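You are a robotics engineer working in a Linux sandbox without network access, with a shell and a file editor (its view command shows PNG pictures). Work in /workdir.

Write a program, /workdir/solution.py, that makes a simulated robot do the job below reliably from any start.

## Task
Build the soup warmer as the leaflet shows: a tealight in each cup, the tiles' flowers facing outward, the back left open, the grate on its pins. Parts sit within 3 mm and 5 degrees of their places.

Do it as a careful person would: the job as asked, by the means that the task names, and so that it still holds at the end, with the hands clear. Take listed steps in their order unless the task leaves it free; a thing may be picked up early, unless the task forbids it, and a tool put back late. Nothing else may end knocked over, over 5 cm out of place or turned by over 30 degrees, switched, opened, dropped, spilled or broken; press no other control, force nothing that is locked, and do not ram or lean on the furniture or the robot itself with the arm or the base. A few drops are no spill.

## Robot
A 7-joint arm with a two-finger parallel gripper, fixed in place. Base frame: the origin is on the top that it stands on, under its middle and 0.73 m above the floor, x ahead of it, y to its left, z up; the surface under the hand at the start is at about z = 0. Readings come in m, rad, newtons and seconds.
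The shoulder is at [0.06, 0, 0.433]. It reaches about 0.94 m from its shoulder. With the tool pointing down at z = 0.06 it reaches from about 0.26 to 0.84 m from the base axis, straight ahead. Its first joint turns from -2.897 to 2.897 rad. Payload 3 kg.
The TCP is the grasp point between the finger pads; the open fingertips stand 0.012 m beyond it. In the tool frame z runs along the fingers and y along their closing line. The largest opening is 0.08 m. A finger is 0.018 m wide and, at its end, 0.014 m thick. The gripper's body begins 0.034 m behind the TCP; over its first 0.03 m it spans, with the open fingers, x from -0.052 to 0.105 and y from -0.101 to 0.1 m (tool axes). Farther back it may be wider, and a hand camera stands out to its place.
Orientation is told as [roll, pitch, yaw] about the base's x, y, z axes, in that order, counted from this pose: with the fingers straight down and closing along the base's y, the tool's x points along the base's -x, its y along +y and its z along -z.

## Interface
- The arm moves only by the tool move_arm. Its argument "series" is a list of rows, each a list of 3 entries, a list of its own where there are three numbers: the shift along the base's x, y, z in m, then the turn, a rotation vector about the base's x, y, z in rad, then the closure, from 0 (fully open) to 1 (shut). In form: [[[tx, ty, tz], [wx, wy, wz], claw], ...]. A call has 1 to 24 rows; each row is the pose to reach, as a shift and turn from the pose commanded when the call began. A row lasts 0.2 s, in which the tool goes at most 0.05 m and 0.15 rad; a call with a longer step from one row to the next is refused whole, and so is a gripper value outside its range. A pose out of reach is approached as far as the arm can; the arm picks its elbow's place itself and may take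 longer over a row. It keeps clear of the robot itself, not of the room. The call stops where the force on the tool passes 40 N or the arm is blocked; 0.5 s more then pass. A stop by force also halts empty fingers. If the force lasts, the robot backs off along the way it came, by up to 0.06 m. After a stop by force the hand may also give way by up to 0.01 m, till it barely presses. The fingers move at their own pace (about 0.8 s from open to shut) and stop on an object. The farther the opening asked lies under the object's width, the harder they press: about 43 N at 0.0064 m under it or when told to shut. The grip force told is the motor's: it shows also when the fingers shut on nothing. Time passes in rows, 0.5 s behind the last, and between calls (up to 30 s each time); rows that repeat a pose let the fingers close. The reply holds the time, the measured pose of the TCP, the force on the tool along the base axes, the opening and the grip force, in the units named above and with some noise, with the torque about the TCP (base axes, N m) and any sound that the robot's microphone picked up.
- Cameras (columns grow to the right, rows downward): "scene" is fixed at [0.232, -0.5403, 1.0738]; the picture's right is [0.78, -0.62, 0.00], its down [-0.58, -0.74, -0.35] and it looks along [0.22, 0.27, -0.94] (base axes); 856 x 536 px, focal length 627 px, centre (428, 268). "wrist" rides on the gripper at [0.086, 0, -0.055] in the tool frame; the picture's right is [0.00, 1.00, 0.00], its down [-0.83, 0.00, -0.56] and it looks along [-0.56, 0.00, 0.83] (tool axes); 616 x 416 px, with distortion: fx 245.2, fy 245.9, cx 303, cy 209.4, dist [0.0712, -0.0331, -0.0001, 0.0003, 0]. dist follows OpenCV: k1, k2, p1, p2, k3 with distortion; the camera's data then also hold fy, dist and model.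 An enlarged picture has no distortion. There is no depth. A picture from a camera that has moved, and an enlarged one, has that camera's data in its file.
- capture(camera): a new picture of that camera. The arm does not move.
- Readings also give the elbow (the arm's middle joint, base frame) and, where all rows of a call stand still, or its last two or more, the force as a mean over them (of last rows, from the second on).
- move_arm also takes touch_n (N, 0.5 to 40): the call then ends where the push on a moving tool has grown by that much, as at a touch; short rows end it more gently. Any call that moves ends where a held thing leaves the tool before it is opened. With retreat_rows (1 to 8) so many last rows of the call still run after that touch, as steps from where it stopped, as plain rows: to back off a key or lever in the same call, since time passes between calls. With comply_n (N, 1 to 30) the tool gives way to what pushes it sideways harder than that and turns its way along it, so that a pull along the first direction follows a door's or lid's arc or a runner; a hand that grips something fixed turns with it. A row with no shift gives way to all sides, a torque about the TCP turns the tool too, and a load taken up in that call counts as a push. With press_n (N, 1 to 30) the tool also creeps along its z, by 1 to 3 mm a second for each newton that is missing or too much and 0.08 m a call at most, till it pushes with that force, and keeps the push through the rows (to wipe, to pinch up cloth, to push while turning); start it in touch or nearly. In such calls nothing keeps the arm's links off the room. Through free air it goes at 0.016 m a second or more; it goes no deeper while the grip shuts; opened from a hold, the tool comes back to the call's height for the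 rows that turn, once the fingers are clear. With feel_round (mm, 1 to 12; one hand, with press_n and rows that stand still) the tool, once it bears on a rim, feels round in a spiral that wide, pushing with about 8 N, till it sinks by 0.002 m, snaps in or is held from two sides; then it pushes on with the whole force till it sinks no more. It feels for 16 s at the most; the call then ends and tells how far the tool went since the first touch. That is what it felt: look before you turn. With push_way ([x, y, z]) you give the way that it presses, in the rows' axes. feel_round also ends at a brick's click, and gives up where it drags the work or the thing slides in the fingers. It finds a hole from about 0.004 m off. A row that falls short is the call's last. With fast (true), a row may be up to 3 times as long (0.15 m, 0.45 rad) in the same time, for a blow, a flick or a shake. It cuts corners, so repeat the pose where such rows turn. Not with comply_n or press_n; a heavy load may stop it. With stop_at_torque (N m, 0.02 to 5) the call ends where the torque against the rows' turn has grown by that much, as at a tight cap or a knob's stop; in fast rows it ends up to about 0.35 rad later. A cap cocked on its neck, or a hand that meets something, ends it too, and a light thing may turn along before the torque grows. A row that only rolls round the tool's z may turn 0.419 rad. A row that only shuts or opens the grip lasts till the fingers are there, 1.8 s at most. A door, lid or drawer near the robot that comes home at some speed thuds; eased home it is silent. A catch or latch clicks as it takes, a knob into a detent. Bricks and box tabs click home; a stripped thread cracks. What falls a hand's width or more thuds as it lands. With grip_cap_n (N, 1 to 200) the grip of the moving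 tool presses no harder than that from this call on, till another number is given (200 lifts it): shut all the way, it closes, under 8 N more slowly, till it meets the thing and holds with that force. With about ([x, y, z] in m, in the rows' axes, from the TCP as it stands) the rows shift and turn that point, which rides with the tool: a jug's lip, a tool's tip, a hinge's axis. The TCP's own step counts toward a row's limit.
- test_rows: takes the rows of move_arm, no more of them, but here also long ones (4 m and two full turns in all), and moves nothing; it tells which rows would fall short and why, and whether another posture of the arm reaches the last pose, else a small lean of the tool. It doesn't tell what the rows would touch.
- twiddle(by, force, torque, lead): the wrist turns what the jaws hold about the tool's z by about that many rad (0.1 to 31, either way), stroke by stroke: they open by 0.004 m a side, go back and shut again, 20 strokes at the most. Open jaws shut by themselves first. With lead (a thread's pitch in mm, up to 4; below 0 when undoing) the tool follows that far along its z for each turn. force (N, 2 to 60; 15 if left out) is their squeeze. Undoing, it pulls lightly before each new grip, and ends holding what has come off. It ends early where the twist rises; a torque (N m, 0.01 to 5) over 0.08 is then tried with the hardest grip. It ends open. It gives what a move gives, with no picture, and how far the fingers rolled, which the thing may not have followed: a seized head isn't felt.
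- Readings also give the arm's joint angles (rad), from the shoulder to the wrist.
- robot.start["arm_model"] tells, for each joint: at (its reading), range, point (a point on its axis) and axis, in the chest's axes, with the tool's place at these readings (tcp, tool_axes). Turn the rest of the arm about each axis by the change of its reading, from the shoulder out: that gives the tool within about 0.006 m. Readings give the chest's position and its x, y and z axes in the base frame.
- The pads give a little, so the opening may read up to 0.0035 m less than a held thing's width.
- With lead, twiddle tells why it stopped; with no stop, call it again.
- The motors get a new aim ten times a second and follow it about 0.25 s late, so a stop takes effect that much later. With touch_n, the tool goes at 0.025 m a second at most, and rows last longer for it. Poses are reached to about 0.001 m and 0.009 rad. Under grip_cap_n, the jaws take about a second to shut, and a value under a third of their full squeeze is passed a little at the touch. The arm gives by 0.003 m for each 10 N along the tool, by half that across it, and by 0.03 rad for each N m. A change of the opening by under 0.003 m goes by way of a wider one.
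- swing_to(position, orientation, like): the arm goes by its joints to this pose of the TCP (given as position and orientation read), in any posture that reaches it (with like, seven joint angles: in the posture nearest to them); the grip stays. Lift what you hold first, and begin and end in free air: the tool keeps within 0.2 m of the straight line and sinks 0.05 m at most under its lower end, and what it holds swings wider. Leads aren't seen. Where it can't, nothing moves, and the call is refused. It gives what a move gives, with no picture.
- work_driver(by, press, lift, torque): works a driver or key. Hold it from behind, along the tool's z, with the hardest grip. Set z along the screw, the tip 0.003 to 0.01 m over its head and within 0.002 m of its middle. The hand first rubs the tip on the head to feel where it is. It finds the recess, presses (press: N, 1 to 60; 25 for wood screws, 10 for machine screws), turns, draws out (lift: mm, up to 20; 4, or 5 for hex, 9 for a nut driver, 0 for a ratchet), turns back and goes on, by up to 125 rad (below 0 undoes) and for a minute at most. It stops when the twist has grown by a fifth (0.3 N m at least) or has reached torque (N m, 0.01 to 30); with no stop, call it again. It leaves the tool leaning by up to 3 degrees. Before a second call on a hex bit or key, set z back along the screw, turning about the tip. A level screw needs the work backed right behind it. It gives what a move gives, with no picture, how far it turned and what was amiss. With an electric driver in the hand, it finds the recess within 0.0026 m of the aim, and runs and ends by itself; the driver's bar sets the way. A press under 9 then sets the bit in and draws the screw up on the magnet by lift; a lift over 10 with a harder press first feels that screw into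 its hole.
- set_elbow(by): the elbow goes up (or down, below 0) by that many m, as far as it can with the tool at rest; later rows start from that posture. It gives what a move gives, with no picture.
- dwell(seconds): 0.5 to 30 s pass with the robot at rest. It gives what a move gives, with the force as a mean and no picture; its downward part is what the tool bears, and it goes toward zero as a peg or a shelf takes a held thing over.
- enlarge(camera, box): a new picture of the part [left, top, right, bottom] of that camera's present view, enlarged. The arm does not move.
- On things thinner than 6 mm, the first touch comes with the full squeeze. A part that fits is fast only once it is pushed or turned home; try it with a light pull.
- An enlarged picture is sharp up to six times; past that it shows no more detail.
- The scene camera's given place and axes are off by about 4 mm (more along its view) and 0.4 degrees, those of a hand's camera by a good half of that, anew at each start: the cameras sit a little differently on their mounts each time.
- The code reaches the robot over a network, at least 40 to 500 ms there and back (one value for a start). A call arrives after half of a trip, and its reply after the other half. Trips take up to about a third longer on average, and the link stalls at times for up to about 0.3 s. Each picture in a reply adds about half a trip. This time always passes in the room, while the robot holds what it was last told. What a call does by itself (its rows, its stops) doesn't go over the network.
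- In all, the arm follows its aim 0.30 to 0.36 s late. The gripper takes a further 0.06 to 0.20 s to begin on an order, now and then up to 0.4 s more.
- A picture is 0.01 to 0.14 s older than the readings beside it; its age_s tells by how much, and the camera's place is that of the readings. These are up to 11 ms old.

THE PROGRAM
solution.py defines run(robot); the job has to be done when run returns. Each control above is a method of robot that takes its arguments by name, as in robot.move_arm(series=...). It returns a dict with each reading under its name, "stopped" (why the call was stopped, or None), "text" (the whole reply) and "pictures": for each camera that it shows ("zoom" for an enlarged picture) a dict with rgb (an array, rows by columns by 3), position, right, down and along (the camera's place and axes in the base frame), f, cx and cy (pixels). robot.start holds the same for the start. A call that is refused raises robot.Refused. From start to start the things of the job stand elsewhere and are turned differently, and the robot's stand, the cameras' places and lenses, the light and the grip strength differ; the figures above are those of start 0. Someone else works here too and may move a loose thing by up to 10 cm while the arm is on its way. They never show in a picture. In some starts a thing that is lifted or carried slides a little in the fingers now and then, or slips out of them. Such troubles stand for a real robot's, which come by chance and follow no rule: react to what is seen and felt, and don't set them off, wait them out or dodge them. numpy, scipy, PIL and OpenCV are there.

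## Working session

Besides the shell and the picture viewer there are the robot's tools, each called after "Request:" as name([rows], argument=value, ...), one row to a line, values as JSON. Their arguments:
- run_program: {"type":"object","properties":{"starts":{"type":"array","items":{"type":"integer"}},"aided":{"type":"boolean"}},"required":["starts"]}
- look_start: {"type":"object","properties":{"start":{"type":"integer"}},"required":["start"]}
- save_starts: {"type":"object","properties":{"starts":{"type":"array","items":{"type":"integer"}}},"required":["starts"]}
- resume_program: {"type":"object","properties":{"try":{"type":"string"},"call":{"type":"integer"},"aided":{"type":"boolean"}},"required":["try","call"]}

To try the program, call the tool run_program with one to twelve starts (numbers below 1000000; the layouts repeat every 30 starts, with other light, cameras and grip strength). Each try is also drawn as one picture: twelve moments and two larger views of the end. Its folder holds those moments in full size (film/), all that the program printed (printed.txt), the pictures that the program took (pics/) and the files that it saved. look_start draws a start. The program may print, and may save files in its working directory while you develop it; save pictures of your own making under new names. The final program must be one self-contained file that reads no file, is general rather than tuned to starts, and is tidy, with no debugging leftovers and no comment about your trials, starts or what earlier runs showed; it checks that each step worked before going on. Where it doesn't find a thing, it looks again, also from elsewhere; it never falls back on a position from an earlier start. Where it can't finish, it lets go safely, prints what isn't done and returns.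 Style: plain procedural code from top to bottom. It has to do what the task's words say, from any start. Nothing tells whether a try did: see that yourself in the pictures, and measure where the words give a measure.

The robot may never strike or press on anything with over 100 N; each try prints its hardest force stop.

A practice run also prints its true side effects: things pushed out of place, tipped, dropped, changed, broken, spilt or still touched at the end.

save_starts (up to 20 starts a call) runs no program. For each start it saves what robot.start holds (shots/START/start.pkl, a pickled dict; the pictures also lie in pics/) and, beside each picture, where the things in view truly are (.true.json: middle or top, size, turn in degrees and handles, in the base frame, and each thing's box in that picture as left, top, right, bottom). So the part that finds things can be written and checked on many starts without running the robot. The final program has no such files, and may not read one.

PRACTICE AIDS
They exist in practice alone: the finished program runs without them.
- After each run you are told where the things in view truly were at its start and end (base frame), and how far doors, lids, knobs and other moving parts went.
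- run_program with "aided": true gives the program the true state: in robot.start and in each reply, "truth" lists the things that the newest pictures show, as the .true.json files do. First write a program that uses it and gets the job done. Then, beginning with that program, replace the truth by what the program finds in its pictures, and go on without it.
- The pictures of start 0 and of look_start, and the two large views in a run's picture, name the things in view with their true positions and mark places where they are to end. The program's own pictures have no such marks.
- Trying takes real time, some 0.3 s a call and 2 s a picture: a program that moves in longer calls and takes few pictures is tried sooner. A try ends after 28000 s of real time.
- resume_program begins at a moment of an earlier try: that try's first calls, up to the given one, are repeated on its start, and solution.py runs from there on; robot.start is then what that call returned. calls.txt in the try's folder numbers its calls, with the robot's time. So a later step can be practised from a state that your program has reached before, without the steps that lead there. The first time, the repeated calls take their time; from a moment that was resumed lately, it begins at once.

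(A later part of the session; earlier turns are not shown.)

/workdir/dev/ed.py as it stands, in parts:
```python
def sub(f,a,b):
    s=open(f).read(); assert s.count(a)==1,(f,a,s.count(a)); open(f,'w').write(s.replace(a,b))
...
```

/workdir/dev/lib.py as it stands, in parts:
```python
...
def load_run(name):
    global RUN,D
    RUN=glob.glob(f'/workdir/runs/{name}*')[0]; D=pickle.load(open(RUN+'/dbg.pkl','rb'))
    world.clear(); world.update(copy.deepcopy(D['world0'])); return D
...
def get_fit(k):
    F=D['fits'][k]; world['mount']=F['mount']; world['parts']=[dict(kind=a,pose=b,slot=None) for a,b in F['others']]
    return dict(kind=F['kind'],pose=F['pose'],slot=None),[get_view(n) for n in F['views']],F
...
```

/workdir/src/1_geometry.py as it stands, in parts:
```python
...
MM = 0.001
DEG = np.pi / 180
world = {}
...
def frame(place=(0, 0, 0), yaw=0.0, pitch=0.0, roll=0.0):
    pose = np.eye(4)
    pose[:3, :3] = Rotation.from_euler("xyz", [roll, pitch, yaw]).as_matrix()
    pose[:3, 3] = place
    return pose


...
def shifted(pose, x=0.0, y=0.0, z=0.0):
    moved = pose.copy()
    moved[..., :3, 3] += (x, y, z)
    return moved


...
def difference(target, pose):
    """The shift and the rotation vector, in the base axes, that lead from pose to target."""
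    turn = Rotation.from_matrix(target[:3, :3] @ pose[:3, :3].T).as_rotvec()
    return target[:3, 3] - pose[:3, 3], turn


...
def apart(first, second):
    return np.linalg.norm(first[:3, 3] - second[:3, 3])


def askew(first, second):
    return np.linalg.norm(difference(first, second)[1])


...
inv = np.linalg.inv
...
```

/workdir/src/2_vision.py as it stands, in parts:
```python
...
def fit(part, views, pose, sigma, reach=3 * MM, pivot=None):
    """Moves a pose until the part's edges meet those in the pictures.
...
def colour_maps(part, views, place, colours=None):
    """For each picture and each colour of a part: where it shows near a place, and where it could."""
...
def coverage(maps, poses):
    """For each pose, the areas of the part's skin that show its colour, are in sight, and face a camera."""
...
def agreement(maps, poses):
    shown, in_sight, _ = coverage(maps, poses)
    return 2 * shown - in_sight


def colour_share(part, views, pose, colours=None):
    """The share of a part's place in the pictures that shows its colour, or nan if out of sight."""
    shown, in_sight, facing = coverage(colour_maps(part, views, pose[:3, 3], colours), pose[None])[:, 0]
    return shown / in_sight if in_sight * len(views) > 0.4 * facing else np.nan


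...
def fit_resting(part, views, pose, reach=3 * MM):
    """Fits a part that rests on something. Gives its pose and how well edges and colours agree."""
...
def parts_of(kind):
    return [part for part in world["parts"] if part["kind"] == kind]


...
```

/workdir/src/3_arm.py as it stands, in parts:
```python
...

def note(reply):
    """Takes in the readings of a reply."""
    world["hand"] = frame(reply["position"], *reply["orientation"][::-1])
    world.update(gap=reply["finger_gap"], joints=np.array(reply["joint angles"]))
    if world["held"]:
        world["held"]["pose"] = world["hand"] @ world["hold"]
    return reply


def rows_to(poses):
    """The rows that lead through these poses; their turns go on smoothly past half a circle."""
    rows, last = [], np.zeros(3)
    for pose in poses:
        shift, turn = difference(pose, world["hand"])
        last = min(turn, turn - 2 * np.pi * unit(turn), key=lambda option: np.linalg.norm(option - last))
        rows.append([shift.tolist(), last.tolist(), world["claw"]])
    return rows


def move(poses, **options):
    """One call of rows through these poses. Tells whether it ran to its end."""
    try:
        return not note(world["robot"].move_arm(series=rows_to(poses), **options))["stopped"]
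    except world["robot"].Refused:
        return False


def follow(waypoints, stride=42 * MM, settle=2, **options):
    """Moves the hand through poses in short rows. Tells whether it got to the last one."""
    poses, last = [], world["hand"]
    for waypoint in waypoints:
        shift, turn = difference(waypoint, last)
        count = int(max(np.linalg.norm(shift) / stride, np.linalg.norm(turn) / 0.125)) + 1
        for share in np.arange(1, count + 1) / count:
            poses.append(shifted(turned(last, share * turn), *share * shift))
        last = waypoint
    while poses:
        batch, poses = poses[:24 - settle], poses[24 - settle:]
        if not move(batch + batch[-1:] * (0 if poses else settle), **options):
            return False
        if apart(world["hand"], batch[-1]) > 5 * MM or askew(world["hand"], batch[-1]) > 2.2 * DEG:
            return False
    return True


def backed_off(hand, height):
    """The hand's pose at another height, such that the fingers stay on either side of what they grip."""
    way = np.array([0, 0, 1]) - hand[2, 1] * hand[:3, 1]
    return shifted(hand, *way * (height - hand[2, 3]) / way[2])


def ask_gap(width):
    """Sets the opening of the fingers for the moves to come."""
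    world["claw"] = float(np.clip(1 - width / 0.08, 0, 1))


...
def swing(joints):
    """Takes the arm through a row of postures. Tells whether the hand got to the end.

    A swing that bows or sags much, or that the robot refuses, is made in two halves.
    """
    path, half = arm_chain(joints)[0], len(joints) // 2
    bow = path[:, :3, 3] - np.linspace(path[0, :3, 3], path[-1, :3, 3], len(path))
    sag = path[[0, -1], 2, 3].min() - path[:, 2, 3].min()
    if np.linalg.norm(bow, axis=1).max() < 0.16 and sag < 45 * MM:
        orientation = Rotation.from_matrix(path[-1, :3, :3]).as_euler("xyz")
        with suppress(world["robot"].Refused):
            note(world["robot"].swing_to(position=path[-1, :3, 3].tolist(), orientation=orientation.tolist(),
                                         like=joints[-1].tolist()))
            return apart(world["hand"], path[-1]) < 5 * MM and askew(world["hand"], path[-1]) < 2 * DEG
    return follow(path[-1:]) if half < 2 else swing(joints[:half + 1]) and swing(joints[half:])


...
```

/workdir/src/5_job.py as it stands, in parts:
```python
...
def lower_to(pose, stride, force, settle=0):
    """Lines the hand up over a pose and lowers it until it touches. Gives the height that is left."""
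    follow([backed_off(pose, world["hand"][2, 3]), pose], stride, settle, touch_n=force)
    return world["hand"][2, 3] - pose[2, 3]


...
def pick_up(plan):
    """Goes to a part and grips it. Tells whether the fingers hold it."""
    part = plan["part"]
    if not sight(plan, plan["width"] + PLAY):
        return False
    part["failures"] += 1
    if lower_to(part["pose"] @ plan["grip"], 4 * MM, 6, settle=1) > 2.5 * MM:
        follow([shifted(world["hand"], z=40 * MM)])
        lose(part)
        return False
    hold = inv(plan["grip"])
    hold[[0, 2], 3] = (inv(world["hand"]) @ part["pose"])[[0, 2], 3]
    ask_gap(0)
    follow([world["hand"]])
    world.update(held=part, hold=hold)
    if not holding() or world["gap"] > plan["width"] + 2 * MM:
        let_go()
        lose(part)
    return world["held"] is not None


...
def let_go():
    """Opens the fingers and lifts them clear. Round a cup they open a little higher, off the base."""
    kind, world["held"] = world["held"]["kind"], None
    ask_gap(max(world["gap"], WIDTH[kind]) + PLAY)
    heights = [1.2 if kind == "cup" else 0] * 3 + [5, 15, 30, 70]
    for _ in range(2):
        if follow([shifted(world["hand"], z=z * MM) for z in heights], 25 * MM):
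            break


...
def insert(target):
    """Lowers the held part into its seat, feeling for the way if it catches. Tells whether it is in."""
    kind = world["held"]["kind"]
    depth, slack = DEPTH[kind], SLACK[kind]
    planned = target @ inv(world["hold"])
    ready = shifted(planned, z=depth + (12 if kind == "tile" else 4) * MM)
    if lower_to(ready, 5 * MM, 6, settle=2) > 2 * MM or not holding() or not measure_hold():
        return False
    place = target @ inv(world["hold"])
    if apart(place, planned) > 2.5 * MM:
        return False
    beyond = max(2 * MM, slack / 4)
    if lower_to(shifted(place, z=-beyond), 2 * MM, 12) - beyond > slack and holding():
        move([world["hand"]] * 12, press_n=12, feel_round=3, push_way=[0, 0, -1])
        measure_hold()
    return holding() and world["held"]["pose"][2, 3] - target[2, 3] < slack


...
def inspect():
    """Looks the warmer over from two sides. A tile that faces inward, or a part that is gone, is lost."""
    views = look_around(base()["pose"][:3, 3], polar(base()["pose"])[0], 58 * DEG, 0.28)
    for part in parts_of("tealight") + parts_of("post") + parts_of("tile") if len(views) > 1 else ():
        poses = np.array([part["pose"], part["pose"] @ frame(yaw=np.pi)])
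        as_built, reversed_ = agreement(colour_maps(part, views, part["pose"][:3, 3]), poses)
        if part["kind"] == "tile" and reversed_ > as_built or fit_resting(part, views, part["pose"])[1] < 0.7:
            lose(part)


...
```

View /workdir/v/a.png

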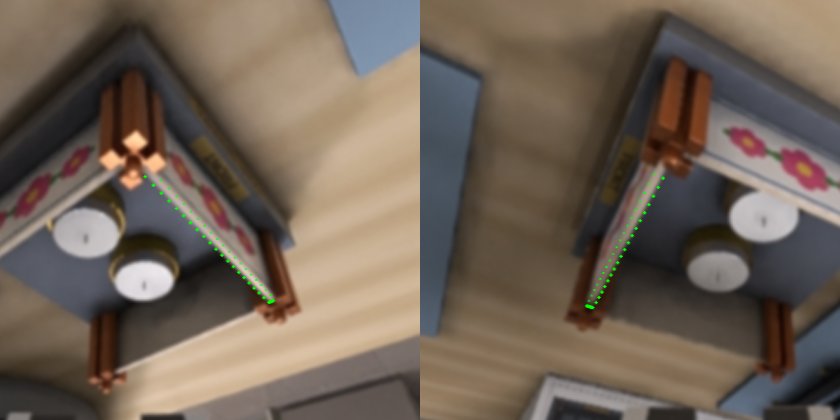

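```bash
cd /workdir; cat > /tmp/t.py <<'E'
exec(open('/workdir/dev/lib.py').read())
D=load_run('028_start261')
ks=[k for k,F in enumerate(D['fits']) if F['kind']=='post' and F['views']==[218,220]]
part,V,F=get_fit(ks[0]); world['parts'].append(part)
for part in parts_of('tile'):
    poses=np.array([part['pose'],part['pose']@frame(yaw=np.pi)])
    m=colour_maps(part,V,part['pose'][:3,3])
    print(part['pose'][:3,3]*1e3,(agreement(m,poses)*1e3).round(2).tolist(),(coverage(m,poses)*1e3).round(2).tolist(),colour_share(part,V,part['pose']),fit_resting(part,V,part['pose'])[1])
    p,s=fit(part,V,part['pose'],[MM,MM,MM,DEG,DEG,DEG],2*MM); print('  tight',s,(p-part['pose'])[:3,3]*1e3, colour_share(part,V,p))
    p,s=fit_resting(part,V,part['pose']); print('  rest',s,(p-part['pose'])[:3,3]*1e3, colour_share(part,V,p))
E
python3 /tmp/t.py; cat runs/02[1-8]_*/log.txt | grep INSPECT | grep -o 'ti [0-9.]* c[0-9.na]* d[0-9.]* [-0-9./]*' | sort -k2 -n | head -8
```

```text
[395.9 -51.9  47. ] [2.41, -5.76] [[4.75, 1.16], [7.09, 8.08], [8.1, 8.95]] 0.6696636535753987 1.5527674720459674
  tight 0.8780487804878049 [-0.3 -0.7 -0.7] 0.6634072295830702
  rest 1.5527674720459674 [-0.3 -0.7 -0.8] 0.6625235696069431
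[ 306.6 -146.4   47. ] [5.1, -7.01] [[6.46, 0.67], [7.81, 8.34], [8.68, 9.14]] 0.826498004289228 1.7808726119388614
  tight 0.9102564102564102 [ 0.9 -0.5  0. ] 0.8376224629001194
  rest 1.7808726119388614 [ 1.1  1.3 -2.3] 0.807539278605528
[ 398.5 -143.8   47. ] [-0.97, -0.15] [[0.91, 0.95], [2.79, 2.06], [4.02, 3.24]] 0.3265415696658928 1.3613088119714203
  tight 1.0 [ 0.1 -0.7 -0.4] 0.36220649022604295
  rest 1.3613088119714203 [ 0.1 -0.7 -0.7] 0.3613088119714203
ti 1.37 c0.47 d1.1 -0.3/-0.4
ti 1.41 c0.67 d1.0 1.5/-2.1
ti 1.48 c0.65 d0.9 1.3/-1.8
ti 1.49 c0.67 d0.9 2.2/-4.8
ti 1.50 c0.46 d1.4 -0.3/-0.5
ti 1.52 c0.65 d1.0 1.2/-2.3
ti 1.52 c0.74 d1.0 1.7/-1.4
ti 1.54 c0.66 d1.2 2.3/-5.8
```

```bash
cd /workdir; cat > /tmp/t.py <<'E'
import pickle,glob,numpy as np
np.set_printoptions(precision=2,suppress=True,linewidth=200)
rows={}
for f in glob.glob('runs/02[678]_*/dbg.pkl'):
    cmd=None; prev=None
    for n,k,r in pickle.load(open(f,'rb'))['moves']:
        p=np.array(r['position'])
        if 'position' in k: cmd=np.array(k['position']); tag='swing'
        elif cmd is not None:
            s=np.array([x[0] for x in k['series']]); cmd=cmd+s[-1]
            step=np.abs(np.diff(s[:,2])).max() if len(s)>1 else 0
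            held=r['grip_force']>5
            tag=('t%s'%k.get('touch_n'))+('_slow' if step<0.0055 else '_fast')+('_held' if held else '')
        if r['stopped'] or 'press_n' in k or 'short' in r['text']:
            cmd=p.copy() if 'commanded pose is now the measured' in r['text'] else None; prev=None; continue
        if cmd is None: continue
        e=(p-cmd)*1e3
        if prev is not None and np.abs(e).max()<8 and np.abs(prev).max()<8: rows.setdefault(tag,[]).append(np.r_[prev,e])
        prev=e
for t,a in sorted(rows.items()):
    a=np.array(a)
    if len(a)<30 or t=='swing': continue
    print(t,len(a),'slope',np.array([a[:,i]@a[:,i+3]/(a[:,i]@a[:,i]) for i in range(3)]),'rms meas-rel',np.sqrt(((a[:,3:]-a[:,:3])**2).mean(0)),'rms cmd',np.sqrt((a[:,3:]**2).mean(0)),'half',np.sqrt(((a[:,3:]-a[:,:3]/2)**2).mean(0)),'max',np.abs(a[:,3:]-a[:,:3]).max(0),np.abs(a[:,3:]).max(0))
E
python3 /tmp/t.py
```

```text
t12_slow_held 389 slope [0.4  0.25 0.59] rms meas-rel [0.54 0.57 1.81] rms cmd [0.5  0.45 1.82] half [0.46 0.45 1.8 ] max [2.02 2.61 5.22] [1.53 1.99 5.02]
t6_fast 475 slope [0.39 0.35 0.25] rms meas-rel [0.88 0.86 0.89] rms cmd [0.86 0.83 0.85] half [0.84 0.82 0.85] max [3.04 2.85 3.36] [3.14 3.06 3.37]
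t6_slow 462 slope [0.06 0.12 0.05] rms meas-rel [0.92 0.86 0.93] rms cmd [0.46 0.47 0.45] half [0.59 0.55 0.59] max [3.44 3.14 3.6 ] [1.69 1.57 1.4 ]
t6_slow_held 445 slope [0.04 0.07 0.01] rms meas-rel [0.86 0.84 0.84] rms cmd [0.47 0.5  0.49] half [0.59 0.59 0.6 ] max [3.8  2.91 2.86] [1.65 1.44 1.67]
tNone_fast 386 slope [0.14 0.19 0.01] rms meas-rel [0.95 0.83 1.99] rms cmd [0.8  0.71 0.8 ] half [0.82 0.73 1.2 ] max [3.7 3.7 5.2] [2.83 2.87 2.85]
tNone_fast_held 594 slope [0.14 0.25 0.08] rms meas-rel [1.09 1.01 1.02] rms cmd [1.02 0.95 0.94] half [1.03 0.96 0.96] max [4.9  3.8  4.04] [4.27 3.56 3.47]
tNone_slow 204 slope [0.29 0.2  0.28] rms meas-rel [0.53 0.61 0.6 ] rms cmd [0.46 0.52 0.53] half [0.46 0.53 0.52] max [1.8 2.  1.8] [1.6  1.64 2.34]
tNone_slow_held 659 slope [0.82 0.76 0.85] rms meas-rel [0.5  0.48 0.48] rms cmd [0.6  0.58 0.58] half [0.51 0.49 0.5 ] max [2.89 2.97 2.8 ] [2.58 2.55 2.76]
```

```bash
cd /workdir; cat > /tmp/t.py <<'E'
import pickle,glob,numpy as np,re,collections
from scipy.spatial.transform import Rotation as R
np.set_printoptions(precision=2,suppress=True,linewidth=200)
rows={}; C=collections.Counter()
for f in glob.glob('runs/02[1-8]_*/dbg.pkl'):
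    cmd=None; prev=None
    for n,k,r in pickle.load(open(f,'rb'))['moves']:
        p=R.from_euler('xyz',r['orientation'])
        for l in r['text'].split('\n'):
            if 'short' in l or 'stopped' in l or 'reach' in l: C[(re.sub(r'-?[0-9.]+','#',l)[:170],bool(r['stopped']),'position' in k)]+=1
        if 'position' in k: cmd=R.from_euler('xyz',k['orientation']); tag='swing'
        elif cmd is not None:
            s=np.array([x[0] for x in k['series']]); cmd=R.from_rotvec(k['series'][-1][1])*cmd
            step=np.abs(np.diff(s[:,2])).max() if len(s)>1 else 0
            tag=('t%s'%k.get('touch_n'))+('_slow' if step<0.0055 else '_fast')
        if r['stopped'] or 'press_n' in k or 'short' in r['text']:
            cmd=p if 'commanded pose is now the measured' in r['text'] else None; prev=None; continue
        if cmd is None: continue
        e=np.degrees((p*cmd.inv()).as_rotvec())
        if prev is not None and np.abs(e).max()<3 and np.abs(prev).max()<3: rows.setdefault(tag,[]).append(np.r_[prev,e])
        prev=e
for t,a in sorted(rows.items()):
    a=np.array(a)
    if len(a)<30 or t=='swing': continue
    print(t,len(a),'slope',np.array([a[:,i]@a[:,i+3]/(a[:,i]@a[:,i]) for i in range(3)]),'meas-rel',np.sqrt(((a[:,3:]-a[:,:3])**2).mean(0)),'cmd',np.sqrt((a[:,3:]**2).mean(0)))
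for k,v in C.most_common(14): print(v,k)
E
python3 /tmp/t.py
```

```text
t12_slow 641 slope [0.31 0.25 0.07] meas-rel [0.18 0.18 0.2 ] cmd [0.16 0.16 0.14]
t6_fast 828 slope [0.33 0.29 0.22] meas-rel [0.17 0.17 0.19] cmd [0.15 0.15 0.16]
t6_slow 1518 slope [0.15 0.16 0.15] meas-rel [0.19 0.19 0.2 ] cmd [0.14 0.14 0.15]
tNone_fast 1902 slope [0.57 0.5  0.71] meas-rel [0.12 0.13 0.11] cmd [0.13 0.13 0.14]
tNone_slow 1249 slope [0.57 0.56 0.53] meas-rel [0.13 0.13 0.14] cmd [0.14 0.14 0.14]
324 ("stopped in row #: the force on the tool changed by as much as was asked; the commanded pose now lies on the row's line, as far along as the tool got", True, False)
46 ('out of reach, approached as far as the arm can: row # (row #: joint # at its end (# is at the shoulder); short by # m and # rad)', False, False)
36 ('stopped in row #: it sank and bears again, or is held from two sides; the commanded pose is now the measured one', True, False)
20 ("out of reach, approached as far as the arm can: row # (row #: the arm would meet the robot's body; short by # m and # rad)", False, False)
19 ('out of reach, approached as far as the arm can: row # (row #: joint #, # at its end (# is at the shoulder); short by # m and # rad)', False, False)
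9 ('stopped in row #: the held thing left the tool; the commanded pose is now the measured one', True, False)
9 ('stopped in row #: the force on the tool passed its limit at # N (the readings are from after the stop); the commanded pose is now the measured one', True, False)
6 ('stopped: the held thing left the tool; the commanded pose is now the measured one', True, True)
3 ('out of reach, approached as far as the arm can: row # (row #: joint #, #, # at its end (# is at the shoulder); short by # m and # rad)', False, False)
```

```bash
cd /workdir; rm -rf /tmp/src_v11; cp -r src /tmp/src_v11; cat > /tmp/e2.py <<'E'
exec(open('/workdir/dev/ed.py').read())
sub(A,'''def note(reply):
    """Takes in the readings of a reply."""
    world["hand"] = frame(reply["position"], *reply["orientation"][::-1])
    world.update(gap=reply["finger_gap"], joints=np.array(reply["joint angles"]))
''','''def note(reply, asked=None):
    """Takes in the readings of a reply. The next rows count from the place asked for, if it was reached."""
    hand = aim = frame(reply["position"], *reply["orientation"][::-1])
    if asked is not None and not reply["stopped"] and "out of reach" not in reply["text"]:
        aim = shifted(hand, *(asked - hand)[:3, 3]) if apart(hand, asked) < 5 * MM else hand
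    world.update(hand=hand, aim=aim, gap=reply["finger_gap"], joints=np.array(reply["joint angles"]))
''')
sub(A,'''        shift, turn = difference(pose, world["hand"])
''','''        shift, turn = difference(pose, world["aim"])
''')
sub(A,'''    try:
        return not note(world["robot"].move_arm(series=rows_to(poses), **options))["stopped"]
    except world["robot"].Refused:
        return False
''','''    try:
        reply = world["robot"].move_arm(series=rows_to(poses), **options)
    except world["robot"].Refused:
        return False
    note(reply, None if "press_n" in options else poses[-1])
    return not reply["stopped"]
''')
sub(A,'''        world["held"]["pose"] = world["hand"] @ world["hold"]
    return reply
''','''        world["held"]["pose"] = hand @ world["hold"]
''')
sub(A,'''    poses, last = [], world["hand"]
''','''    poses, last = [], world["aim"]
''')
sub(A,'''        orientation = Rotation.from_matrix(path[-1, :3, :3]).as_euler("xyz")
        with suppress(world["robot"].Refused):
            note(world["robot"].swing_to(position=path[-1, :3, 3].tolist(), orientation=orientation.tolist(),
                                         like=joints[-1].tolist()))
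            return apart(world["hand"], path[-1]) < 5 * MM and askew(world["hand"], path[-1]) < 2 * DEG
    return follow(path[-1:]) if half < 2''','''        orientation = Rotation.from_matrix(end[:3, :3]).as_euler("xyz")
        with suppress(world["robot"].Refused):
            note(world["robot"].swing_to(position=end[:3, 3].tolist(), orientation=orientation.tolist(),
                                         like=joints[-1].tolist()), end)
            return apart(world["hand"], end) < 5 * MM and askew(world["hand"], end) < 2 * DEG
    return follow([end]) if half < 2''')
sub(A,'''    bow = path[:, :3, 3] - np.linspace(path[0, :3, 3], path[-1, :3, 3], len(path))
''','''    end = path[-1]
    bow = path[:, :3, 3] - np.linspace(path[0, :3, 3], end[:3, 3], len(path))
''')
sub(J,'''    follow([backed_off(pose, world["hand"][2, 3]), pose], stride''','''    follow([backed_off(pose, world["aim"][2, 3]), pose], stride''')
sub(J,'''    ask_gap(0)
    follow([world["hand"]])
''','''    ask_gap(0)
    follow([world["aim"]])
''')
sub(J,'''        if follow([shifted(world["hand"], z=z * MM) for z in heights], 25 * MM):''','''        if follow([shifted(world["aim"], z=z * MM) for z in heights], 25 * MM):''')
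sub(J,'''        move([world["hand"]] * 12,''','''        move([world["aim"]] * 12,''')
sub(J,'''        if part["kind"] == "tile" and reversed_ > as_built or fit_resting(part, views, part["pose"])[1] < 0.7:
''','''        faces_inward = part["kind"] == "tile" and reversed_ > max(as_built, 0)
        if faces_inward or fit_resting(part, views, part["pose"])[1] < 0.7:
''')
E
python3 /tmp/e2.py && awk 'length>110{print FILENAME":"FNR": "length": "$0}' src/*.py; dev/build.sh; grep -n 'world\["hand"\]' src/3_arm.py src/5_job.py | grep -E 'follow|start' | cut -c1-170
```

```text
1912 solution.py
src/3_arm.py:262:    start, load = world["hand"], world["held"]
src/3_arm.py:270:    if not (swing(joints) or apart(world["hand"], last) < 30 * MM and follow([last])):
src/5_job.py:202:        follow([shifted(world["hand"], z=40 * MM)])
src/5_job.py:221:        start = world["hand"]
src/5_job.py:224:        part["pose"] = shifted(part["pose"], *(world["hand"] - start)[:2, 3])
src/5_job.py:225:        follow([shifted(world["hand"], z=z * MM) for z in (5, 80)])
src/5_job.py:319:            follow([shifted(world["hand"], z=above[2, 3] - world["hand"][2, 3])], 15 * MM)
src/5_job.py:396:    follow([shifted(world["hand"], z=0.1)])
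```

Request:
run_program(starts=[264,265,266,267,268,269,270,272,277,278,280,288])

```text
start 264: the program ran to its end; ended at 658 s after 303 calls; force stops 0; side effects: none; picture: runs/029_start264/film.png
truly, at the start (base frame, m): warmer base middle [0.38, 0.3, 0.011], turned 0.0 degrees; candle cup middle [0.432, 0.09, 0.009], turned -26.0 degrees; tealight middle [0.578, 0.294, 0.016], turned 1.0 degrees; candle cup middle [0.664, 0.161, 0.014], turned -41.0 degrees; tealight middle [0.684, 0.306, 0.016], turned 26.0 degrees; grooved post middle [0.587, 0.138, 0.037], turned 17.0 degrees; grooved post middle [0.837, 0.303, 0.037], turned 153.0 degrees; grooved post middle [0.008, 0.355, 0.045], turned 141.0 degrees; grooved post middle [0.186, 0.123, 0.01], turned 122.0 degrees; flowered tile middle [0.662, 0.352, 0.033], turned 1.0 degrees; flowered tile middle [0.661, 0.398, 0.033], turned 1.0 degrees; flowered tile middle [0.66, 0.444, 0.033], turned 1.0 degrees; pot grate middle [0.115, 0.36, 0.021], turned 0.0 degrees; leaflet middle [0.164, 0.57, 0.133], turned 0.0 degrees; parts board middle [0.105, 0.315, 0.011], turned 0.0 degrees
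truly, at the end (base frame, m): warmer base middle [0.38, 0.3, 0.011], turned 0.0 degrees; candle cup middle [0.352, 0.3, 0.026], turned 10.0 degrees; tealight middle [0.353, 0.3, 0.035], turned 16.0 degrees; candle cup middle [0.409, 0.3, 0.026], turned -16.0 degrees; tealight middle [0.409, 0.301, 0.035], turned 75.0 degrees; grooved post middle [0.315, 0.365, 0.048], turned 90.0 degrees; grooved post middle [0.315, 0.235, 0.048], turned 90.0 degrees; grooved post middle [0.445, 0.365, 0.048], turned 90.0 degrees; grooved post middle [0.445, 0.235, 0.048], turned -90.0 degrees; flowered tile middle [0.446, 0.301, 0.047], turned 90.0 degrees; flowered tile middle [0.315, 0.3, 0.047], turned 90.0 degrees; flowered tile middle [0.381, 0.235, 0.047], turned 0.0 degrees; pot grate middle [0.381, 0.3, 0.081], turned 0.0 degrees; parts board middle [0.105, 0.315, 0.011], turned 0.0 degrees; parts board middle [0.663, 0.316, 0.011], turned 1.0 degrees; leaflet middle [0.164, 0.57, 0.133], turned 0.0 degrees

start 265: the program ran to its end; ended at 463 s after 230 calls; force stops 0; side effects: none; picture: runs/029_start265/film.png
truly, at the start (base frame, m): warmer base middle [0.445, -0.021, 0.011], turned -45.0 degrees; tealight middle [0.576, -0.159, 0.016], turned -45.0 degrees; candle cup middle [0.585, -0.383, 0.009], turned 109.0 degrees; tealight middle [0.636, -0.219, 0.016], turned -45.0 degrees; grooved post middle [0.671, -0.248, 0.045], turned 38.0 degrees; grooved post middle [0.815, -0.083, 0.037], turned 106.0 degrees; grooved post middle [0.244, 0.054, 0.045], turned -110.0 degrees; grooved post middle [0.364, -0.142, 0.037], turned -99.0 degrees; flowered tile middle [0.676, -0.179, 0.033], turned -45.0 degrees; flowered tile middle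 [0.709, -0.147, 0.033], turned -45.0 degrees; flowered tile middle [0.741, -0.114, 0.033], turned -45.0 degrees; pot grate middle [0.277, 0.235, 0.021], turned -45.0 degrees; parts board middle [0.651, -0.205, 0.011], turned -45.0 degrees; leaflet middle [0.496, 0.313, 0.133], turned -45.0 degrees
truly, at the end (base frame, m): warmer base middle [0.445, -0.021, 0.011], turned -45.0 degrees; candle cup middle [0.465, -0.041, 0.026], turned 105.0 degrees; tealight middle [0.465, -0.041, 0.035], turned -37.0 degrees; candle cup middle [0.425, -0.002, 0.026], turned 163.0 degrees; tealight middle [0.426, -0.003, 0.035], turned 57.0 degrees; grooved post middle [0.445, -0.113, 0.048], turned 45.0 degrees; grooved post middle [0.445, 0.07, 0.048], turned 135.0 degrees; grooved post middle [0.353, -0.021, 0.048], turned -135.0 degrees; grooved post middle [0.537, -0.021, 0.048], turned -44.0 degrees; flowered tile middle [0.492, -0.067, 0.047], turned 45.0 degrees; flowered tile middle [0.4, -0.068, 0.047], turned -45.0 degrees; flowered tile middle [0.399, 0.025, 0.047], turned -135.0 degrees; pot grate middle [0.444, -0.021, 0.081], turned -45.0 degrees; leaflet middle [0.496, 0.313, 0.133], turned -45.0 degrees; parts board middle [0.651, -0.205, 0.011], turned -45.0 degrees; parts board middle [0.239, 0.21, 0.011], turned -45.0 degrees

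start 266: the program ran to its end; ended at 332 s after 187 calls; force stops 0; side effects: none; picture: runs/029_start266/film.png
truly, at the start (base frame, m): warmer base middle [0.41, -0.056, 0.011], turned -45.0 degrees; candle cup middle [0.488, -0.247, 0.017], turned -45.0 degrees; tealight middle [0.541, -0.194, 0.016], turned -45.0 degrees; candle cup middle [0.456, -0.327, 0.009], turned -130.0 degrees; tealight middle [0.601, -0.254, 0.016], turned -45.0 degrees; grooved post middle [0.384, -0.232, 0.037], turned -105.0 degrees; grooved post middle [0.781, -0.232, 0.045], turned 76.0 degrees; grooved post middle [0.219, -0.071, 0.037], turned -70.0 degrees; grooved post middle [0.176, -0.022, 0.037], turned -104.0 degrees; flowered tile middle [0.641, -0.215, 0.033], turned -45.0 degrees; flowered tile middle [0.673, -0.182, 0.033], turned -45.0 degrees; flowered tile middle [0.706, -0.15, 0.033], turned -45.0 degrees; pot grate middle [0.265, 0.173, 0.021], turned -45.0 degrees
truly, at the end (base frame, m): warmer base middle [0.41, -0.056, 0.011], turned -45.0 degrees; candle cup middle [0.43, -0.076, 0.026], turned -25.0 degrees; tealight middle [0.431, -0.076, 0.035], turned -38.0 degrees; candle cup middle [0.391, -0.036, 0.026], turned -40.0 degrees; tealight middle [0.546, -0.098, 0.013], turned 100.0 degrees; grooved post middle [0.384, -0.232, 0.037], turned -105.0 degrees; grooved post middle [0.781, -0.232, 0.045], turned 76.0 degrees; grooved post middle [0.219, -0.071, 0.037], turned -70.0 degrees; grooved post middle [0.176, -0.022, 0.037], turned -104.0 degrees; flowered tile middle [0.641, -0.215, 0.033], turned -45.0 degrees; flowered tile middle [0.673, -0.182, 0.033], turned -45.0 degrees; flowered tile middle [0.706, -0.15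, 0.033], turned -45.0 degrees; pot grate middle [0.265, 0.173, 0.021], turned -45.0 degrees; parts board middle [0.615, -0.24, 0.011], turned -45.0 degrees
Not done: 1 of 2 tealights are not in place.
Not done: 4 of 4 posts are not in place.
Not done: 3 of 3 tiles are not in place.
Not done: 1 of 1 grates are not in place.

start 267: the program ran to its end; ended at 525 s after 276 calls; force stops 1, the hardest at 40 N; side effects: none; picture: runs/029_start267/film.png
truly, at the start (base frame, m): warmer base middle [0.481, -0.127, 0.011], turned -45.0 degrees; candle cup middle [0.559, -0.318, 0.017], turned -45.0 degrees; tealight middle [0.612, -0.265, 0.016], turned -45.0 degrees; candle cup middle [0.402, -0.365, 0.009], turned 0.0 degrees; tealight middle [0.672, -0.325, 0.016], turned -45.0 degrees; grooved post middle [0.709, -0.417, 0.045], turned -105.0 degrees; grooved post middle [0.634, -0.366, 0.045], turned -130.0 degrees; grooved post middle [0.281, -0.09, 0.045], turned -24.0 degrees; grooved post middle [0.317, -0.114, 0.037], turned 40.0 degrees; flowered tile middle [0.711, -0.286, 0.033], turned -45.0 degrees; flowered tile middle [0.744, -0.253, 0.033], turned -45.0 degrees; flowered tile middle [0.776, -0.221, 0.033], turned -45.0 degrees; pot grate middle [0.336, 0.103, 0.021], turned -45.0 degrees
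truly, at the end (base frame, m): warmer base middle [0.481, -0.127, 0.011], turned -45.0 degrees; candle cup middle [0.461, -0.108, 0.026], turned -19.0 degrees; tealight middle [0.46, -0.108, 0.035], turned -32.0 degrees; candle cup middle [0.5, -0.147, 0.026], turned 26.0 degrees; tealight middle [0.5, -0.147, 0.035], turned 3.0 degrees; grooved post middle [0.481, -0.035, 0.048], turned -45.0 degrees; grooved post middle [0.481, -0.219, 0.048], turned -135.0 degrees; grooved post middle [0.573, -0.127, 0.048], turned -46.0 degrees; grooved post middle [0.389, -0.128, 0.048], turned 44.0 degrees; flowered tile middle [0.435, -0.174, 0.047], turned -44.0 degrees; flowered tile middle [0.527, -0.173, 0.047], turned 45.0 degrees; flowered tile middle [0.436, -0.082, 0.047], turned -135.0 degrees; pot grate middle [0.481, -0.127, 0.081], turned -45.0 degrees; parts board middle [0.686, -0.311, 0.011], turned -45.0 degrees; parts board middle [0.297, 0.078, 0.011], turned -45.0 degrees; leaflet middle [0.523, 0.219, 0.133], turned -45.0 degrees

start 268: the program ran to its end; ended at 455 s after 236 calls; force stops 0; side effects: none; picture: runs/029_start268/film.png
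truly, at the start (base frame, m): warmer base middle [0.48, 0.3, 0.011], turned 0.0 degrees; candle cup middle [0.607, 0.133, 0.015], turned -129.0 degrees; tealight middle [0.648, 0.265, 0.016], turned 4.0 degrees; candle cup middle [0.796, 0.168, 0.017], turned -69.0 degrees; tealight middle [0.739, 0.29, 0.016], turned -86.0 degrees; grooved post middle [0.863, 0.188, 0.045], turned -138.0 degrees; grooved post middle [0.686, 0.221, 0.045], turned -128.0 degrees; grooved post middle [0.407, 0.157, 0.037], turned 63.0 degrees; flowered tile middle [0.729, 0.327, 0.033], turned 4.0 degrees; flowered tile middle [0.726, 0.373, 0.033], turned 4.0 degrees; flowered tile middle [0.723, 0.418, 0.033], turned 4.0 degrees; pot grate middle [0.179, 0.357, 0.021], turned 3.0 degrees; parts board middle [0.732, 0.291, 0.011], turned 4.0 degrees
truly, at the end (base frame, m): warmer base middle [0.48, 0.3, 0.011], turned 0.0 degrees; candle cup middle [0.452, 0.3, 0.026], turned -105.0 degrees; tealight middle [0.453, 0.301, 0.035], turned 55.0 degrees; candle cup middle [0.508, 0.3, 0.026], turned -86.0 degrees; tealight middle [0.508, 0.301, 0.035], turned -78.0 degrees; grooved post middle [0.415, 0.235, 0.048], turned -90.0 degrees; grooved post middle [0.415, 0.365, 0.048], turned -90.0 degrees; grooved post middle [0.545, 0.235, 0.048], turned -1.0 degrees; grooved post middle [0.545, 0.365, 0.048], turned 90.0 degrees; flowered tile middle [0.546, 0.301, 0.047], turned 90.0 degrees; flowered tile middle [0.481, 0.235, 0.047], turned 0.0 degrees; flowered tile middle [0.415, 0.301, 0.047], turned -90.0 degrees; pot grate middle [0.48, 0.301, 0.081], turned 0.0 degrees; parts board middle [0.732, 0.291, 0.011], turned 4.0 degrees; leaflet middle [0.28, 0.572, 0.133], turned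 0.0 degrees; parts board middle [0.171, 0.311, 0.011], turned 3.0 degrees

start 269: the program ran to its end; ended at 550 s after 250 calls; force stops 0; side effects: none; picture: runs/029_start269/film.png
truly, at the start (base frame, m): warmer base middle [0.41, -0.056, 0.011], turned -45.0 degrees; candle cup middle [0.388, -0.375, 0.009], turned -113.0 degrees; tealight middle [0.541, -0.194, 0.016], turned -45.0 degrees; candle cup middle [0.656, -0.354, 0.017], turned 24.0 degrees; tealight middle [0.601, -0.254, 0.016], turned -45.0 degrees; grooved post middle [0.767, -0.312, 0.037], turned -13.0 degrees; grooved post middle [0.523, -0.367, 0.037], turned 48.0 degrees; grooved post middle [0.226, -0.019, 0.045], turned 134.0 degrees; grooved post middle [0.265, -0.138, 0.037], turned 93.0 degrees; flowered tile middle [0.641, -0.215, 0.033], turned -45.0 degrees; flowered tile middle [0.673, -0.182, 0.033], turned -45.0 degrees; flowered tile middle [0.706, -0.15, 0.033], turned -45.0 degrees; pot grate middle [0.265, 0.173, 0.021], turned -45.0 degrees; parts board middle [0.615, -0.24, 0.011], turned -45.0 degrees
truly, at the end (base frame, m): warmer base middle [0.41, -0.056, 0.011], turned -45.0 degrees; candle cup middle [0.429, -0.076, 0.026], turned -73.0 degrees; tealight middle [0.43, -0.076, 0.035], turned -37.0 degrees; candle cup middle [0.39, -0.037, 0.026], turned 117.0 degrees; tealight middle [0.39, -0.038, 0.035], turned 28.0 degrees; grooved post middle [0.41, -0.149, 0.048], turned -46.0 degrees; grooved post middle [0.502, -0.056, 0.048], turned 46.0 degrees; grooved post middle [0.319, -0.057, 0.048], turned 135.0 degrees; grooved post middle [0.41, 0.035, 0.048], turned 136.0 degrees; flowered tile middle [0.457, -0.103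, 0.047], turned 45.0 degrees; flowered tile middle [0.365, -0.102, 0.047], turned -45.0 degrees; flowered tile middle [0.364, -0.011, 0.047], turned -135.0 degrees; pot grate middle [0.41, -0.057, 0.081], turned -45.0 degrees; leaflet middle [0.461, 0.277, 0.133], turned -45.0 degrees; parts board middle [0.226, 0.149, 0.011], turned -45.0 degrees; parts board middle [0.615, -0.24, 0.011], turned -45.0 degrees

start 270: the program ran to its end; ended at 513 s after 262 calls; force stops 1, the hardest at 40 N; side effects: none; picture: runs/029_start270/film.png
truly, at the start (base frame, m): warmer base middle [0.477, -0.13, 0.011], turned -45.0 degrees; candle cup middle [0.602, -0.354, 0.017], turned -176.0 degrees; tealight middle [0.612, -0.265, 0.016], turned -45.0 degrees; candle cup middle [0.633, -0.51, 0.009], turned 130.0 degrees; tealight middle [0.708, -0.355, 0.016], turned 165.0 degrees; grooved post middle [0.469, -0.279, 0.01], turned -172.0 degrees; grooved post middle [0.559, -0.451, 0.037], turned -88.0 degrees; grooved post middle [0.228, -0.088, 0.037], turned 88.0 degrees; grooved post middle [0.29, -0.13, 0.037], turned -95.0 degrees; flowered tile middle [0.711, -0.285, 0.033], turned -45.0 degrees; flowered tile middle [0.744, -0.253, 0.033], turned -45.0 degrees; flowered tile middle [0.776, -0.22, 0.033], turned -45.0 degrees; pot grate middle [0.336, 0.103, 0.021], turned -45.0 degrees
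truly, at the end (base frame, m): warmer base middle [0.477, -0.13, 0.011], turned -45.0 degrees; candle cup middle [0.497, -0.15, 0.026], turned -165.0 degrees; tealight middle [0.497, -0.15, 0.035], turned -36.0 degrees; candle cup middle [0.458, -0.11, 0.026], turned -122.0 degrees; tealight middle [0.459, -0.111, 0.035], turned 172.0 degrees; grooved post middle [0.478, -0.222, 0.048], turned 137.0 degrees; grooved post middle [0.477, -0.038, 0.048], turned -43.0 degrees; grooved post middle [0.385, -0.131, 0.048], turned 45.0 degrees; grooved post middle [0.569, -0.129, 0.048], turned -45.0 degrees; flowered tile middle [0.432, -0.176, 0.047], turned -44.0 degrees; flowered tile middle [0.524, -0.175, 0.047], turned 45.0 degrees; flowered tile middle [0.431, -0.085, 0.047], turned -135.0 degrees; pot grate middle [0.478, -0.13, 0.081], turned -45.0 degrees; parts board middle [0.298, 0.078, 0.011], turned -45.0 degrees; parts board middle [0.686, -0.311, 0.011], turned -45.0 degrees; leaflet middle [0.518, 0.222, 0.133], turned -45.0 degrees

start 272: the program ran to its end; ended at 510 s after 246 calls; force stops 0; side effects: none; picture: runs/029_start272/film.png
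truly, at the start (base frame, m): warmer base middle [0.346, -0.127, 0.011], turned -71.0 degrees; candle cup middle [0.422, -0.286, 0.009], turned -44.0 degrees; tealight middle [0.576, -0.159, 0.016], turned -45.0 degrees; candle cup middle [0.583, -0.272, 0.017], turned -45.0 degrees; tealight middle [0.636, -0.219, 0.016], turned -45.0 degrees; grooved post middle [0.768, -0.233, 0.045], turned -140.0 degrees; grooved post middle [0.52, -0.364, 0.037], turned 90.0 degrees; grooved post middle [0.242, 0.033, 0.045], turned 138.0 degrees; grooved post middle [0.204, -0.045, 0.037], turned -148.0 degrees; flowered tile middle [0.676, -0.179, 0.033], turned -45.0 degrees; flowered tile middle [0.709, -0.147, 0.033], turned -45.0 degrees; flowered tile middle [0.741, -0.114, 0.033], turned -45.0 degrees; pot grate middle [0.29, 0.215, 0.021], turned -48.0 degrees; leaflet middle [0.496, 0.313, 0.133], turned -45.0 degrees; parts board middle [0.25, 0.192, 0.011], turned -48.0 degrees; parts board middle [0.651, -0.205, 0.011], turned -45.0 degrees
truly, at the end (base frame, m): warmer base middle [0.346, -0.127, 0.011], turned -71.0 degrees; candle cup middle [0.355, -0.153, 0.026], turned -38.0 degrees; tealight middle [0.355, -0.152, 0.035], turned 40.0 degrees; candle cup middle [0.337, -0.1, 0.026], turned -93.0 degrees; tealight middle [0.337, -0.1, 0.035], turned 31.0 degrees; grooved post middle [0.387, -0.045, 0.048], turned -161.0 degrees; grooved post middle [0.428, -0.167, 0.048], turned 109.0 degrees; grooved post middle [0.305, -0.209, 0.048], turned 109.0 degrees; grooved post middle [0.264, -0.085, 0.048], turned -71.0 degrees; flowered tile middle [0.367, -0.188, 0.047], turned 19.0 degrees; flowered tile middle [0.285, -0.147, 0.047], turned -72.0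 degrees; flowered tile middle [0.326, -0.064, 0.047], turned -162.0 degrees; pot grate middle [0.347, -0.126, 0.081], turned -71.0 degrees; parts board middle [0.65, -0.205, 0.011], turned -45.0 degrees; parts board middle [0.25, 0.192, 0.011], turned -48.0 degrees

start 277: the program ran to its end; ended at 554 s after 269 calls; force stops 0; side effects: none; picture: runs/029_start277/film.png
truly, at the start (base frame, m): warmer base middle [0.461, 0.187, 0.011], turned -176.0 degrees; candle cup middle [0.721, 0.076, 0.009], turned -110.0 degrees; tealight middle [0.67, 0.295, 0.016], turned 0.0 degrees; candle cup middle [0.772, 0.232, 0.017], turned -80.0 degrees; tealight middle [0.811, 0.308, 0.016], turned 138.0 degrees; grooved post middle [0.667, 0.203, 0.045], turned -114.0 degrees; grooved post middle [0.659, 0.13, 0.037], turned -30.0 degrees; grooved post middle [0.293, 0.195, 0.045], turned -2.0 degrees; grooved post middle [0.115, 0.326, 0.045], turned -77.0 degrees; flowered tile middle [0.755, 0.351, 0.033], turned 0.0 degrees; flowered tile middle [0.755, 0.397, 0.033], turned 0.0 degrees; flowered tile middle [0.755, 0.443, 0.033], turned 0.0 degrees; pot grate middle [0.215, 0.36, 0.021], turned 0.0 degrees; parts board middle [0.205, 0.315, 0.011], turned 0.0 degrees; leaflet middle [0.292, 0.568, 0.133], turned 0.0 degrees
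truly, at the end (base frame, m): warmer base middle [0.461, 0.187, 0.011], turned -176.0 degrees; candle cup middle [0.433, 0.185, 0.026], turned -91.0 degrees; tealight middle [0.49, 0.188, 0.035], turned -3.0 degrees; candle cup middle [0.489, 0.188, 0.026], turned -47.0 degrees; tealight middle [0.433, 0.185, 0.035], turned 99.0 degrees; grooved post middle [0.391, 0.247, 0.048], turned -86.0 degrees; grooved post middle [0.53, 0.126, 0.048], turned 3.0 degrees; grooved post middle [0.4, 0.118, 0.048], turned 4.0 degrees; grooved post middle [0.522, 0.255, 0.048], turned -85.0 degrees; flowered tile middle [0.395, 0.182, 0.047], turned -86.0 degrees; flowered tile middle [0.526, 0.191, 0.047], turned 94.0 degrees; flowered tile middle [0.457, 0.251, 0.047], turned -176.0 degrees; pot grate middle [0.461, 0.187, 0.081], turned 4.0 degrees; parts board middle [0.205, 0.315, 0.011], turned 0.0 degrees; parts board middle [0.755, 0.315, 0.011], turned 0.0 degrees; leaflet middle [0.292, 0.568, 0.133], turned 0.0 degrees

start 278: the program ran to its end; ended at 492 s after 248 calls; force stops 0; side effects: none; picture: runs/029_start278/film.png
truly, at the start (base frame, m): warmer base middle [0.364, -0.175, 0.011], turned 49.0 degrees; candle cup middle [0.536, -0.239, 0.017], turned 70.0 degrees; tealight middle [0.612, -0.194, 0.016], turned -45.0 degrees; candle cup middle [0.495, -0.396, 0.009], turned 75.0 degrees; tealight middle [0.69, -0.292, 0.016], turned -72.0 degrees; grooved post middle [0.622, -0.295, 0.045], turned -153.0 degrees; grooved post middle [0.842, -0.159, 0.037], turned 118.0 degrees; grooved post middle [0.192, 0.1, 0.047], turned -44.0 degrees; grooved post middle [0.3, -0.038, 0.045], turned -108.0 degrees; flowered tile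 middle [0.711, -0.215, 0.033], turned -45.0 degrees; flowered tile middle [0.744, -0.182, 0.033], turned -45.0 degrees; flowered tile middle [0.776, -0.15, 0.033], turned -45.0 degrees; pot grate middle [0.333, 0.172, 0.021], turned -44.0 degrees; parts board middle [0.686, -0.24, 0.011], turned -45.0 degrees; parts board middle [0.294, 0.147, 0.011], turned -44.0 degrees
truly, at the end (base frame, m): warmer base middle [0.364, -0.175, 0.011], turned 49.0 degrees; candle cup middle [0.346, -0.197, 0.026], turned 50.0 degrees; tealight middle [0.383, -0.154, 0.035], turned -57.0 degrees; candle cup middle [0.383, -0.155, 0.026], turned 90.0 degrees; tealight middle [0.346, -0.197, 0.035], turned -85.0 degrees; grooved post middle [0.456, -0.17, 0.048], turned -131.0 degrees; grooved post middle [0.37, -0.267, 0.048], turned 140.0 degrees; grooved post middle [0.273, -0.182, 0.048], turned -41.0 degrees; grooved post middle [0.358, -0.084, 0.048], turned -131.0 degrees; flowered tile middle [0.413, -0.218, 0.047], turned 48.0 degrees; flowered tile middle [0.322, -0.225, 0.047], turned -41.0 degrees; flowered tile middle [0.408, -0.128, 0.047], turned 139.0 degrees; pot grate middle [0.364, -0.176, 0.081], turned -131.0 degrees; parts board middle [0.294, 0.147, 0.011], turned -44.0 degrees; parts board middle [0.686, -0.24, 0.011], turned -45.0 degrees

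start 280: the program ran to its end; ended at 653 s after 274 calls; force stops 0; side effects: none; picture: runs/029_start280/film.png
truly, at the start (base frame, m): warmer base middle [0.339, -0.172, 0.011], turned -47.0 degrees; candle cup middle [0.604, -0.298, 0.017], turned -179.0 degrees; tealight middle [0.547, -0.219, 0.016], turned 130.0 degrees; candle cup middle [0.515, -0.417, 0.009], turned -76.0 degrees; tealight middle [0.7, -0.279, 0.016], turned -10.0 degrees; grooved post middle [0.601, -0.429, 0.037], turned -101.0 degrees; grooved post middle [0.781, -0.111, 0.037], turned 163.0 degrees; grooved post middle [0.31, 0.021, 0.045], turned 146.0 degrees; grooved post middle [0.266, -0.091, 0.01], turned 144.0 degrees; flowered tile middle [0.723, -0.232, 0.033], turned -46.0 degrees; flowered tile middle [0.756, -0.199, 0.033], turned -46.0 degrees; flowered tile middle [0.789, -0.167, 0.033], turned -46.0 degrees; pot grate middle [0.335, 0.176, 0.021], turned -43.0 degrees
truly, at the end (base frame, m): warmer base middle [0.339, -0.172, 0.011], turned -47.0 degrees; candle cup middle [0.358, -0.193, 0.026], turned 180.0 degrees; tealight middle [0.359, -0.193, 0.035], turned 128.0 degrees; candle cup middle [0.32, -0.151, 0.026], turned 26.0 degrees; tealight middle [0.321, -0.152, 0.035], turned 79.0 degrees; grooved post middle [0.336, -0.263, 0.048], turned -137.0 degrees; grooved post middle [0.342, -0.079, 0.048], turned -137.0 degrees; grooved post middle [0.247, -0.169, 0.048], turned 134.0 degrees; grooved post middle [0.43, -0.174, 0.048], turned 42.0 degrees; flowered tile middle [0.384, -0.218, 0.047], turned 43.0 degrees; flowered tile middle [0.293, -0.124, 0.047], turned -137.0 degrees; pot grate middle [0.339, -0.171, 0.081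], turned -47.0 degrees; parts board middle [0.297, 0.15, 0.011], turned -43.0 degrees; parts board middle [0.697, -0.257, 0.011], turned -46.0 degrees

start 288: the program ran to its end; ended at 597 s after 280 calls; force stops 1, the hardest at 40 N; side effects: none; picture: runs/029_start288/film.png
truly, at the start (base frame, m): warmer base middle [0.481, -0.057, 0.011], turned -45.0 degrees; candle cup middle [0.428, -0.222, 0.009], turned -75.0 degrees; tealight middle [0.612, -0.194, 0.016], turned -45.0 degrees; candle cup middle [0.573, -0.381, 0.009], turned 11.0 degrees; tealight middle [0.636, -0.331, 0.016], turned -13.0 degrees; grooved post middle [0.627, -0.453, 0.037], turned 110.0 degrees; grooved post middle [0.74, -0.442, 0.037], turned 79.0 degrees; grooved post middle [0.344, -0.024, 0.01], turned -90.0 degrees; grooved post middle [0.315, -0.099, 0.037], turned -119.0 degrees; flowered tile middle [0.711, -0.215, 0.033], turned -45.0 degrees; flowered tile middle [0.744, -0.182, 0.033], turned -45.0 degrees; flowered tile middle [0.776, -0.15, 0.033], turned -45.0 degrees; pot grate middle [0.314, 0.193, 0.021], turned -42.0 degrees; parts board middle [0.686, -0.24, 0.011], turned -45.0 degrees; leaflet middle [0.547, 0.268, 0.133], turned -45.0 degrees; parts board middle [0.276, 0.167, 0.011], turned -42.0 degrees
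truly, at the end (base frame, m): warmer base middle [0.481, -0.057, 0.011], turned -45.0 degrees; candle cup middle [0.5, -0.077, 0.026], turned -58.0 degrees; tealight middle [0.46, -0.037, 0.035], turned -32.0 degrees; candle cup middle [0.461, -0.037, 0.026], turned 39.0 degrees; tealight middle [0.5, -0.076, 0.035], turned 14.0 degrees; grooved post middle [0.572, -0.057, 0.048], turned 135.0 degrees; grooved post middle [0.481, 0.036, 0.048], turned 135.0 degrees; grooved post middle [0.481, -0.148, 0.048], turned 136.0 degrees; grooved post middle [0.389, -0.057, 0.048], turned -136.0 degrees; flowered tile middle [0.526, -0.103, 0.047], turned 45.0 degrees; flowered tile middle [0.434, -0.103, 0.047], turned -45.0 degrees; flowered tile middle [0.435, -0.011, 0.047], turned -135.0 degrees; pot grate middle [0.481, -0.056, 0.081], turned -45.0 degrees; leaflet middle [0.547, 0.268, 0.133], turned -45.0 degrees; parts board middle [0.686, -0.241, 0.011], turned -45.0 degrees; parts board middle [0.276, 0.167, 0.011], turned -42.0 degrees
```

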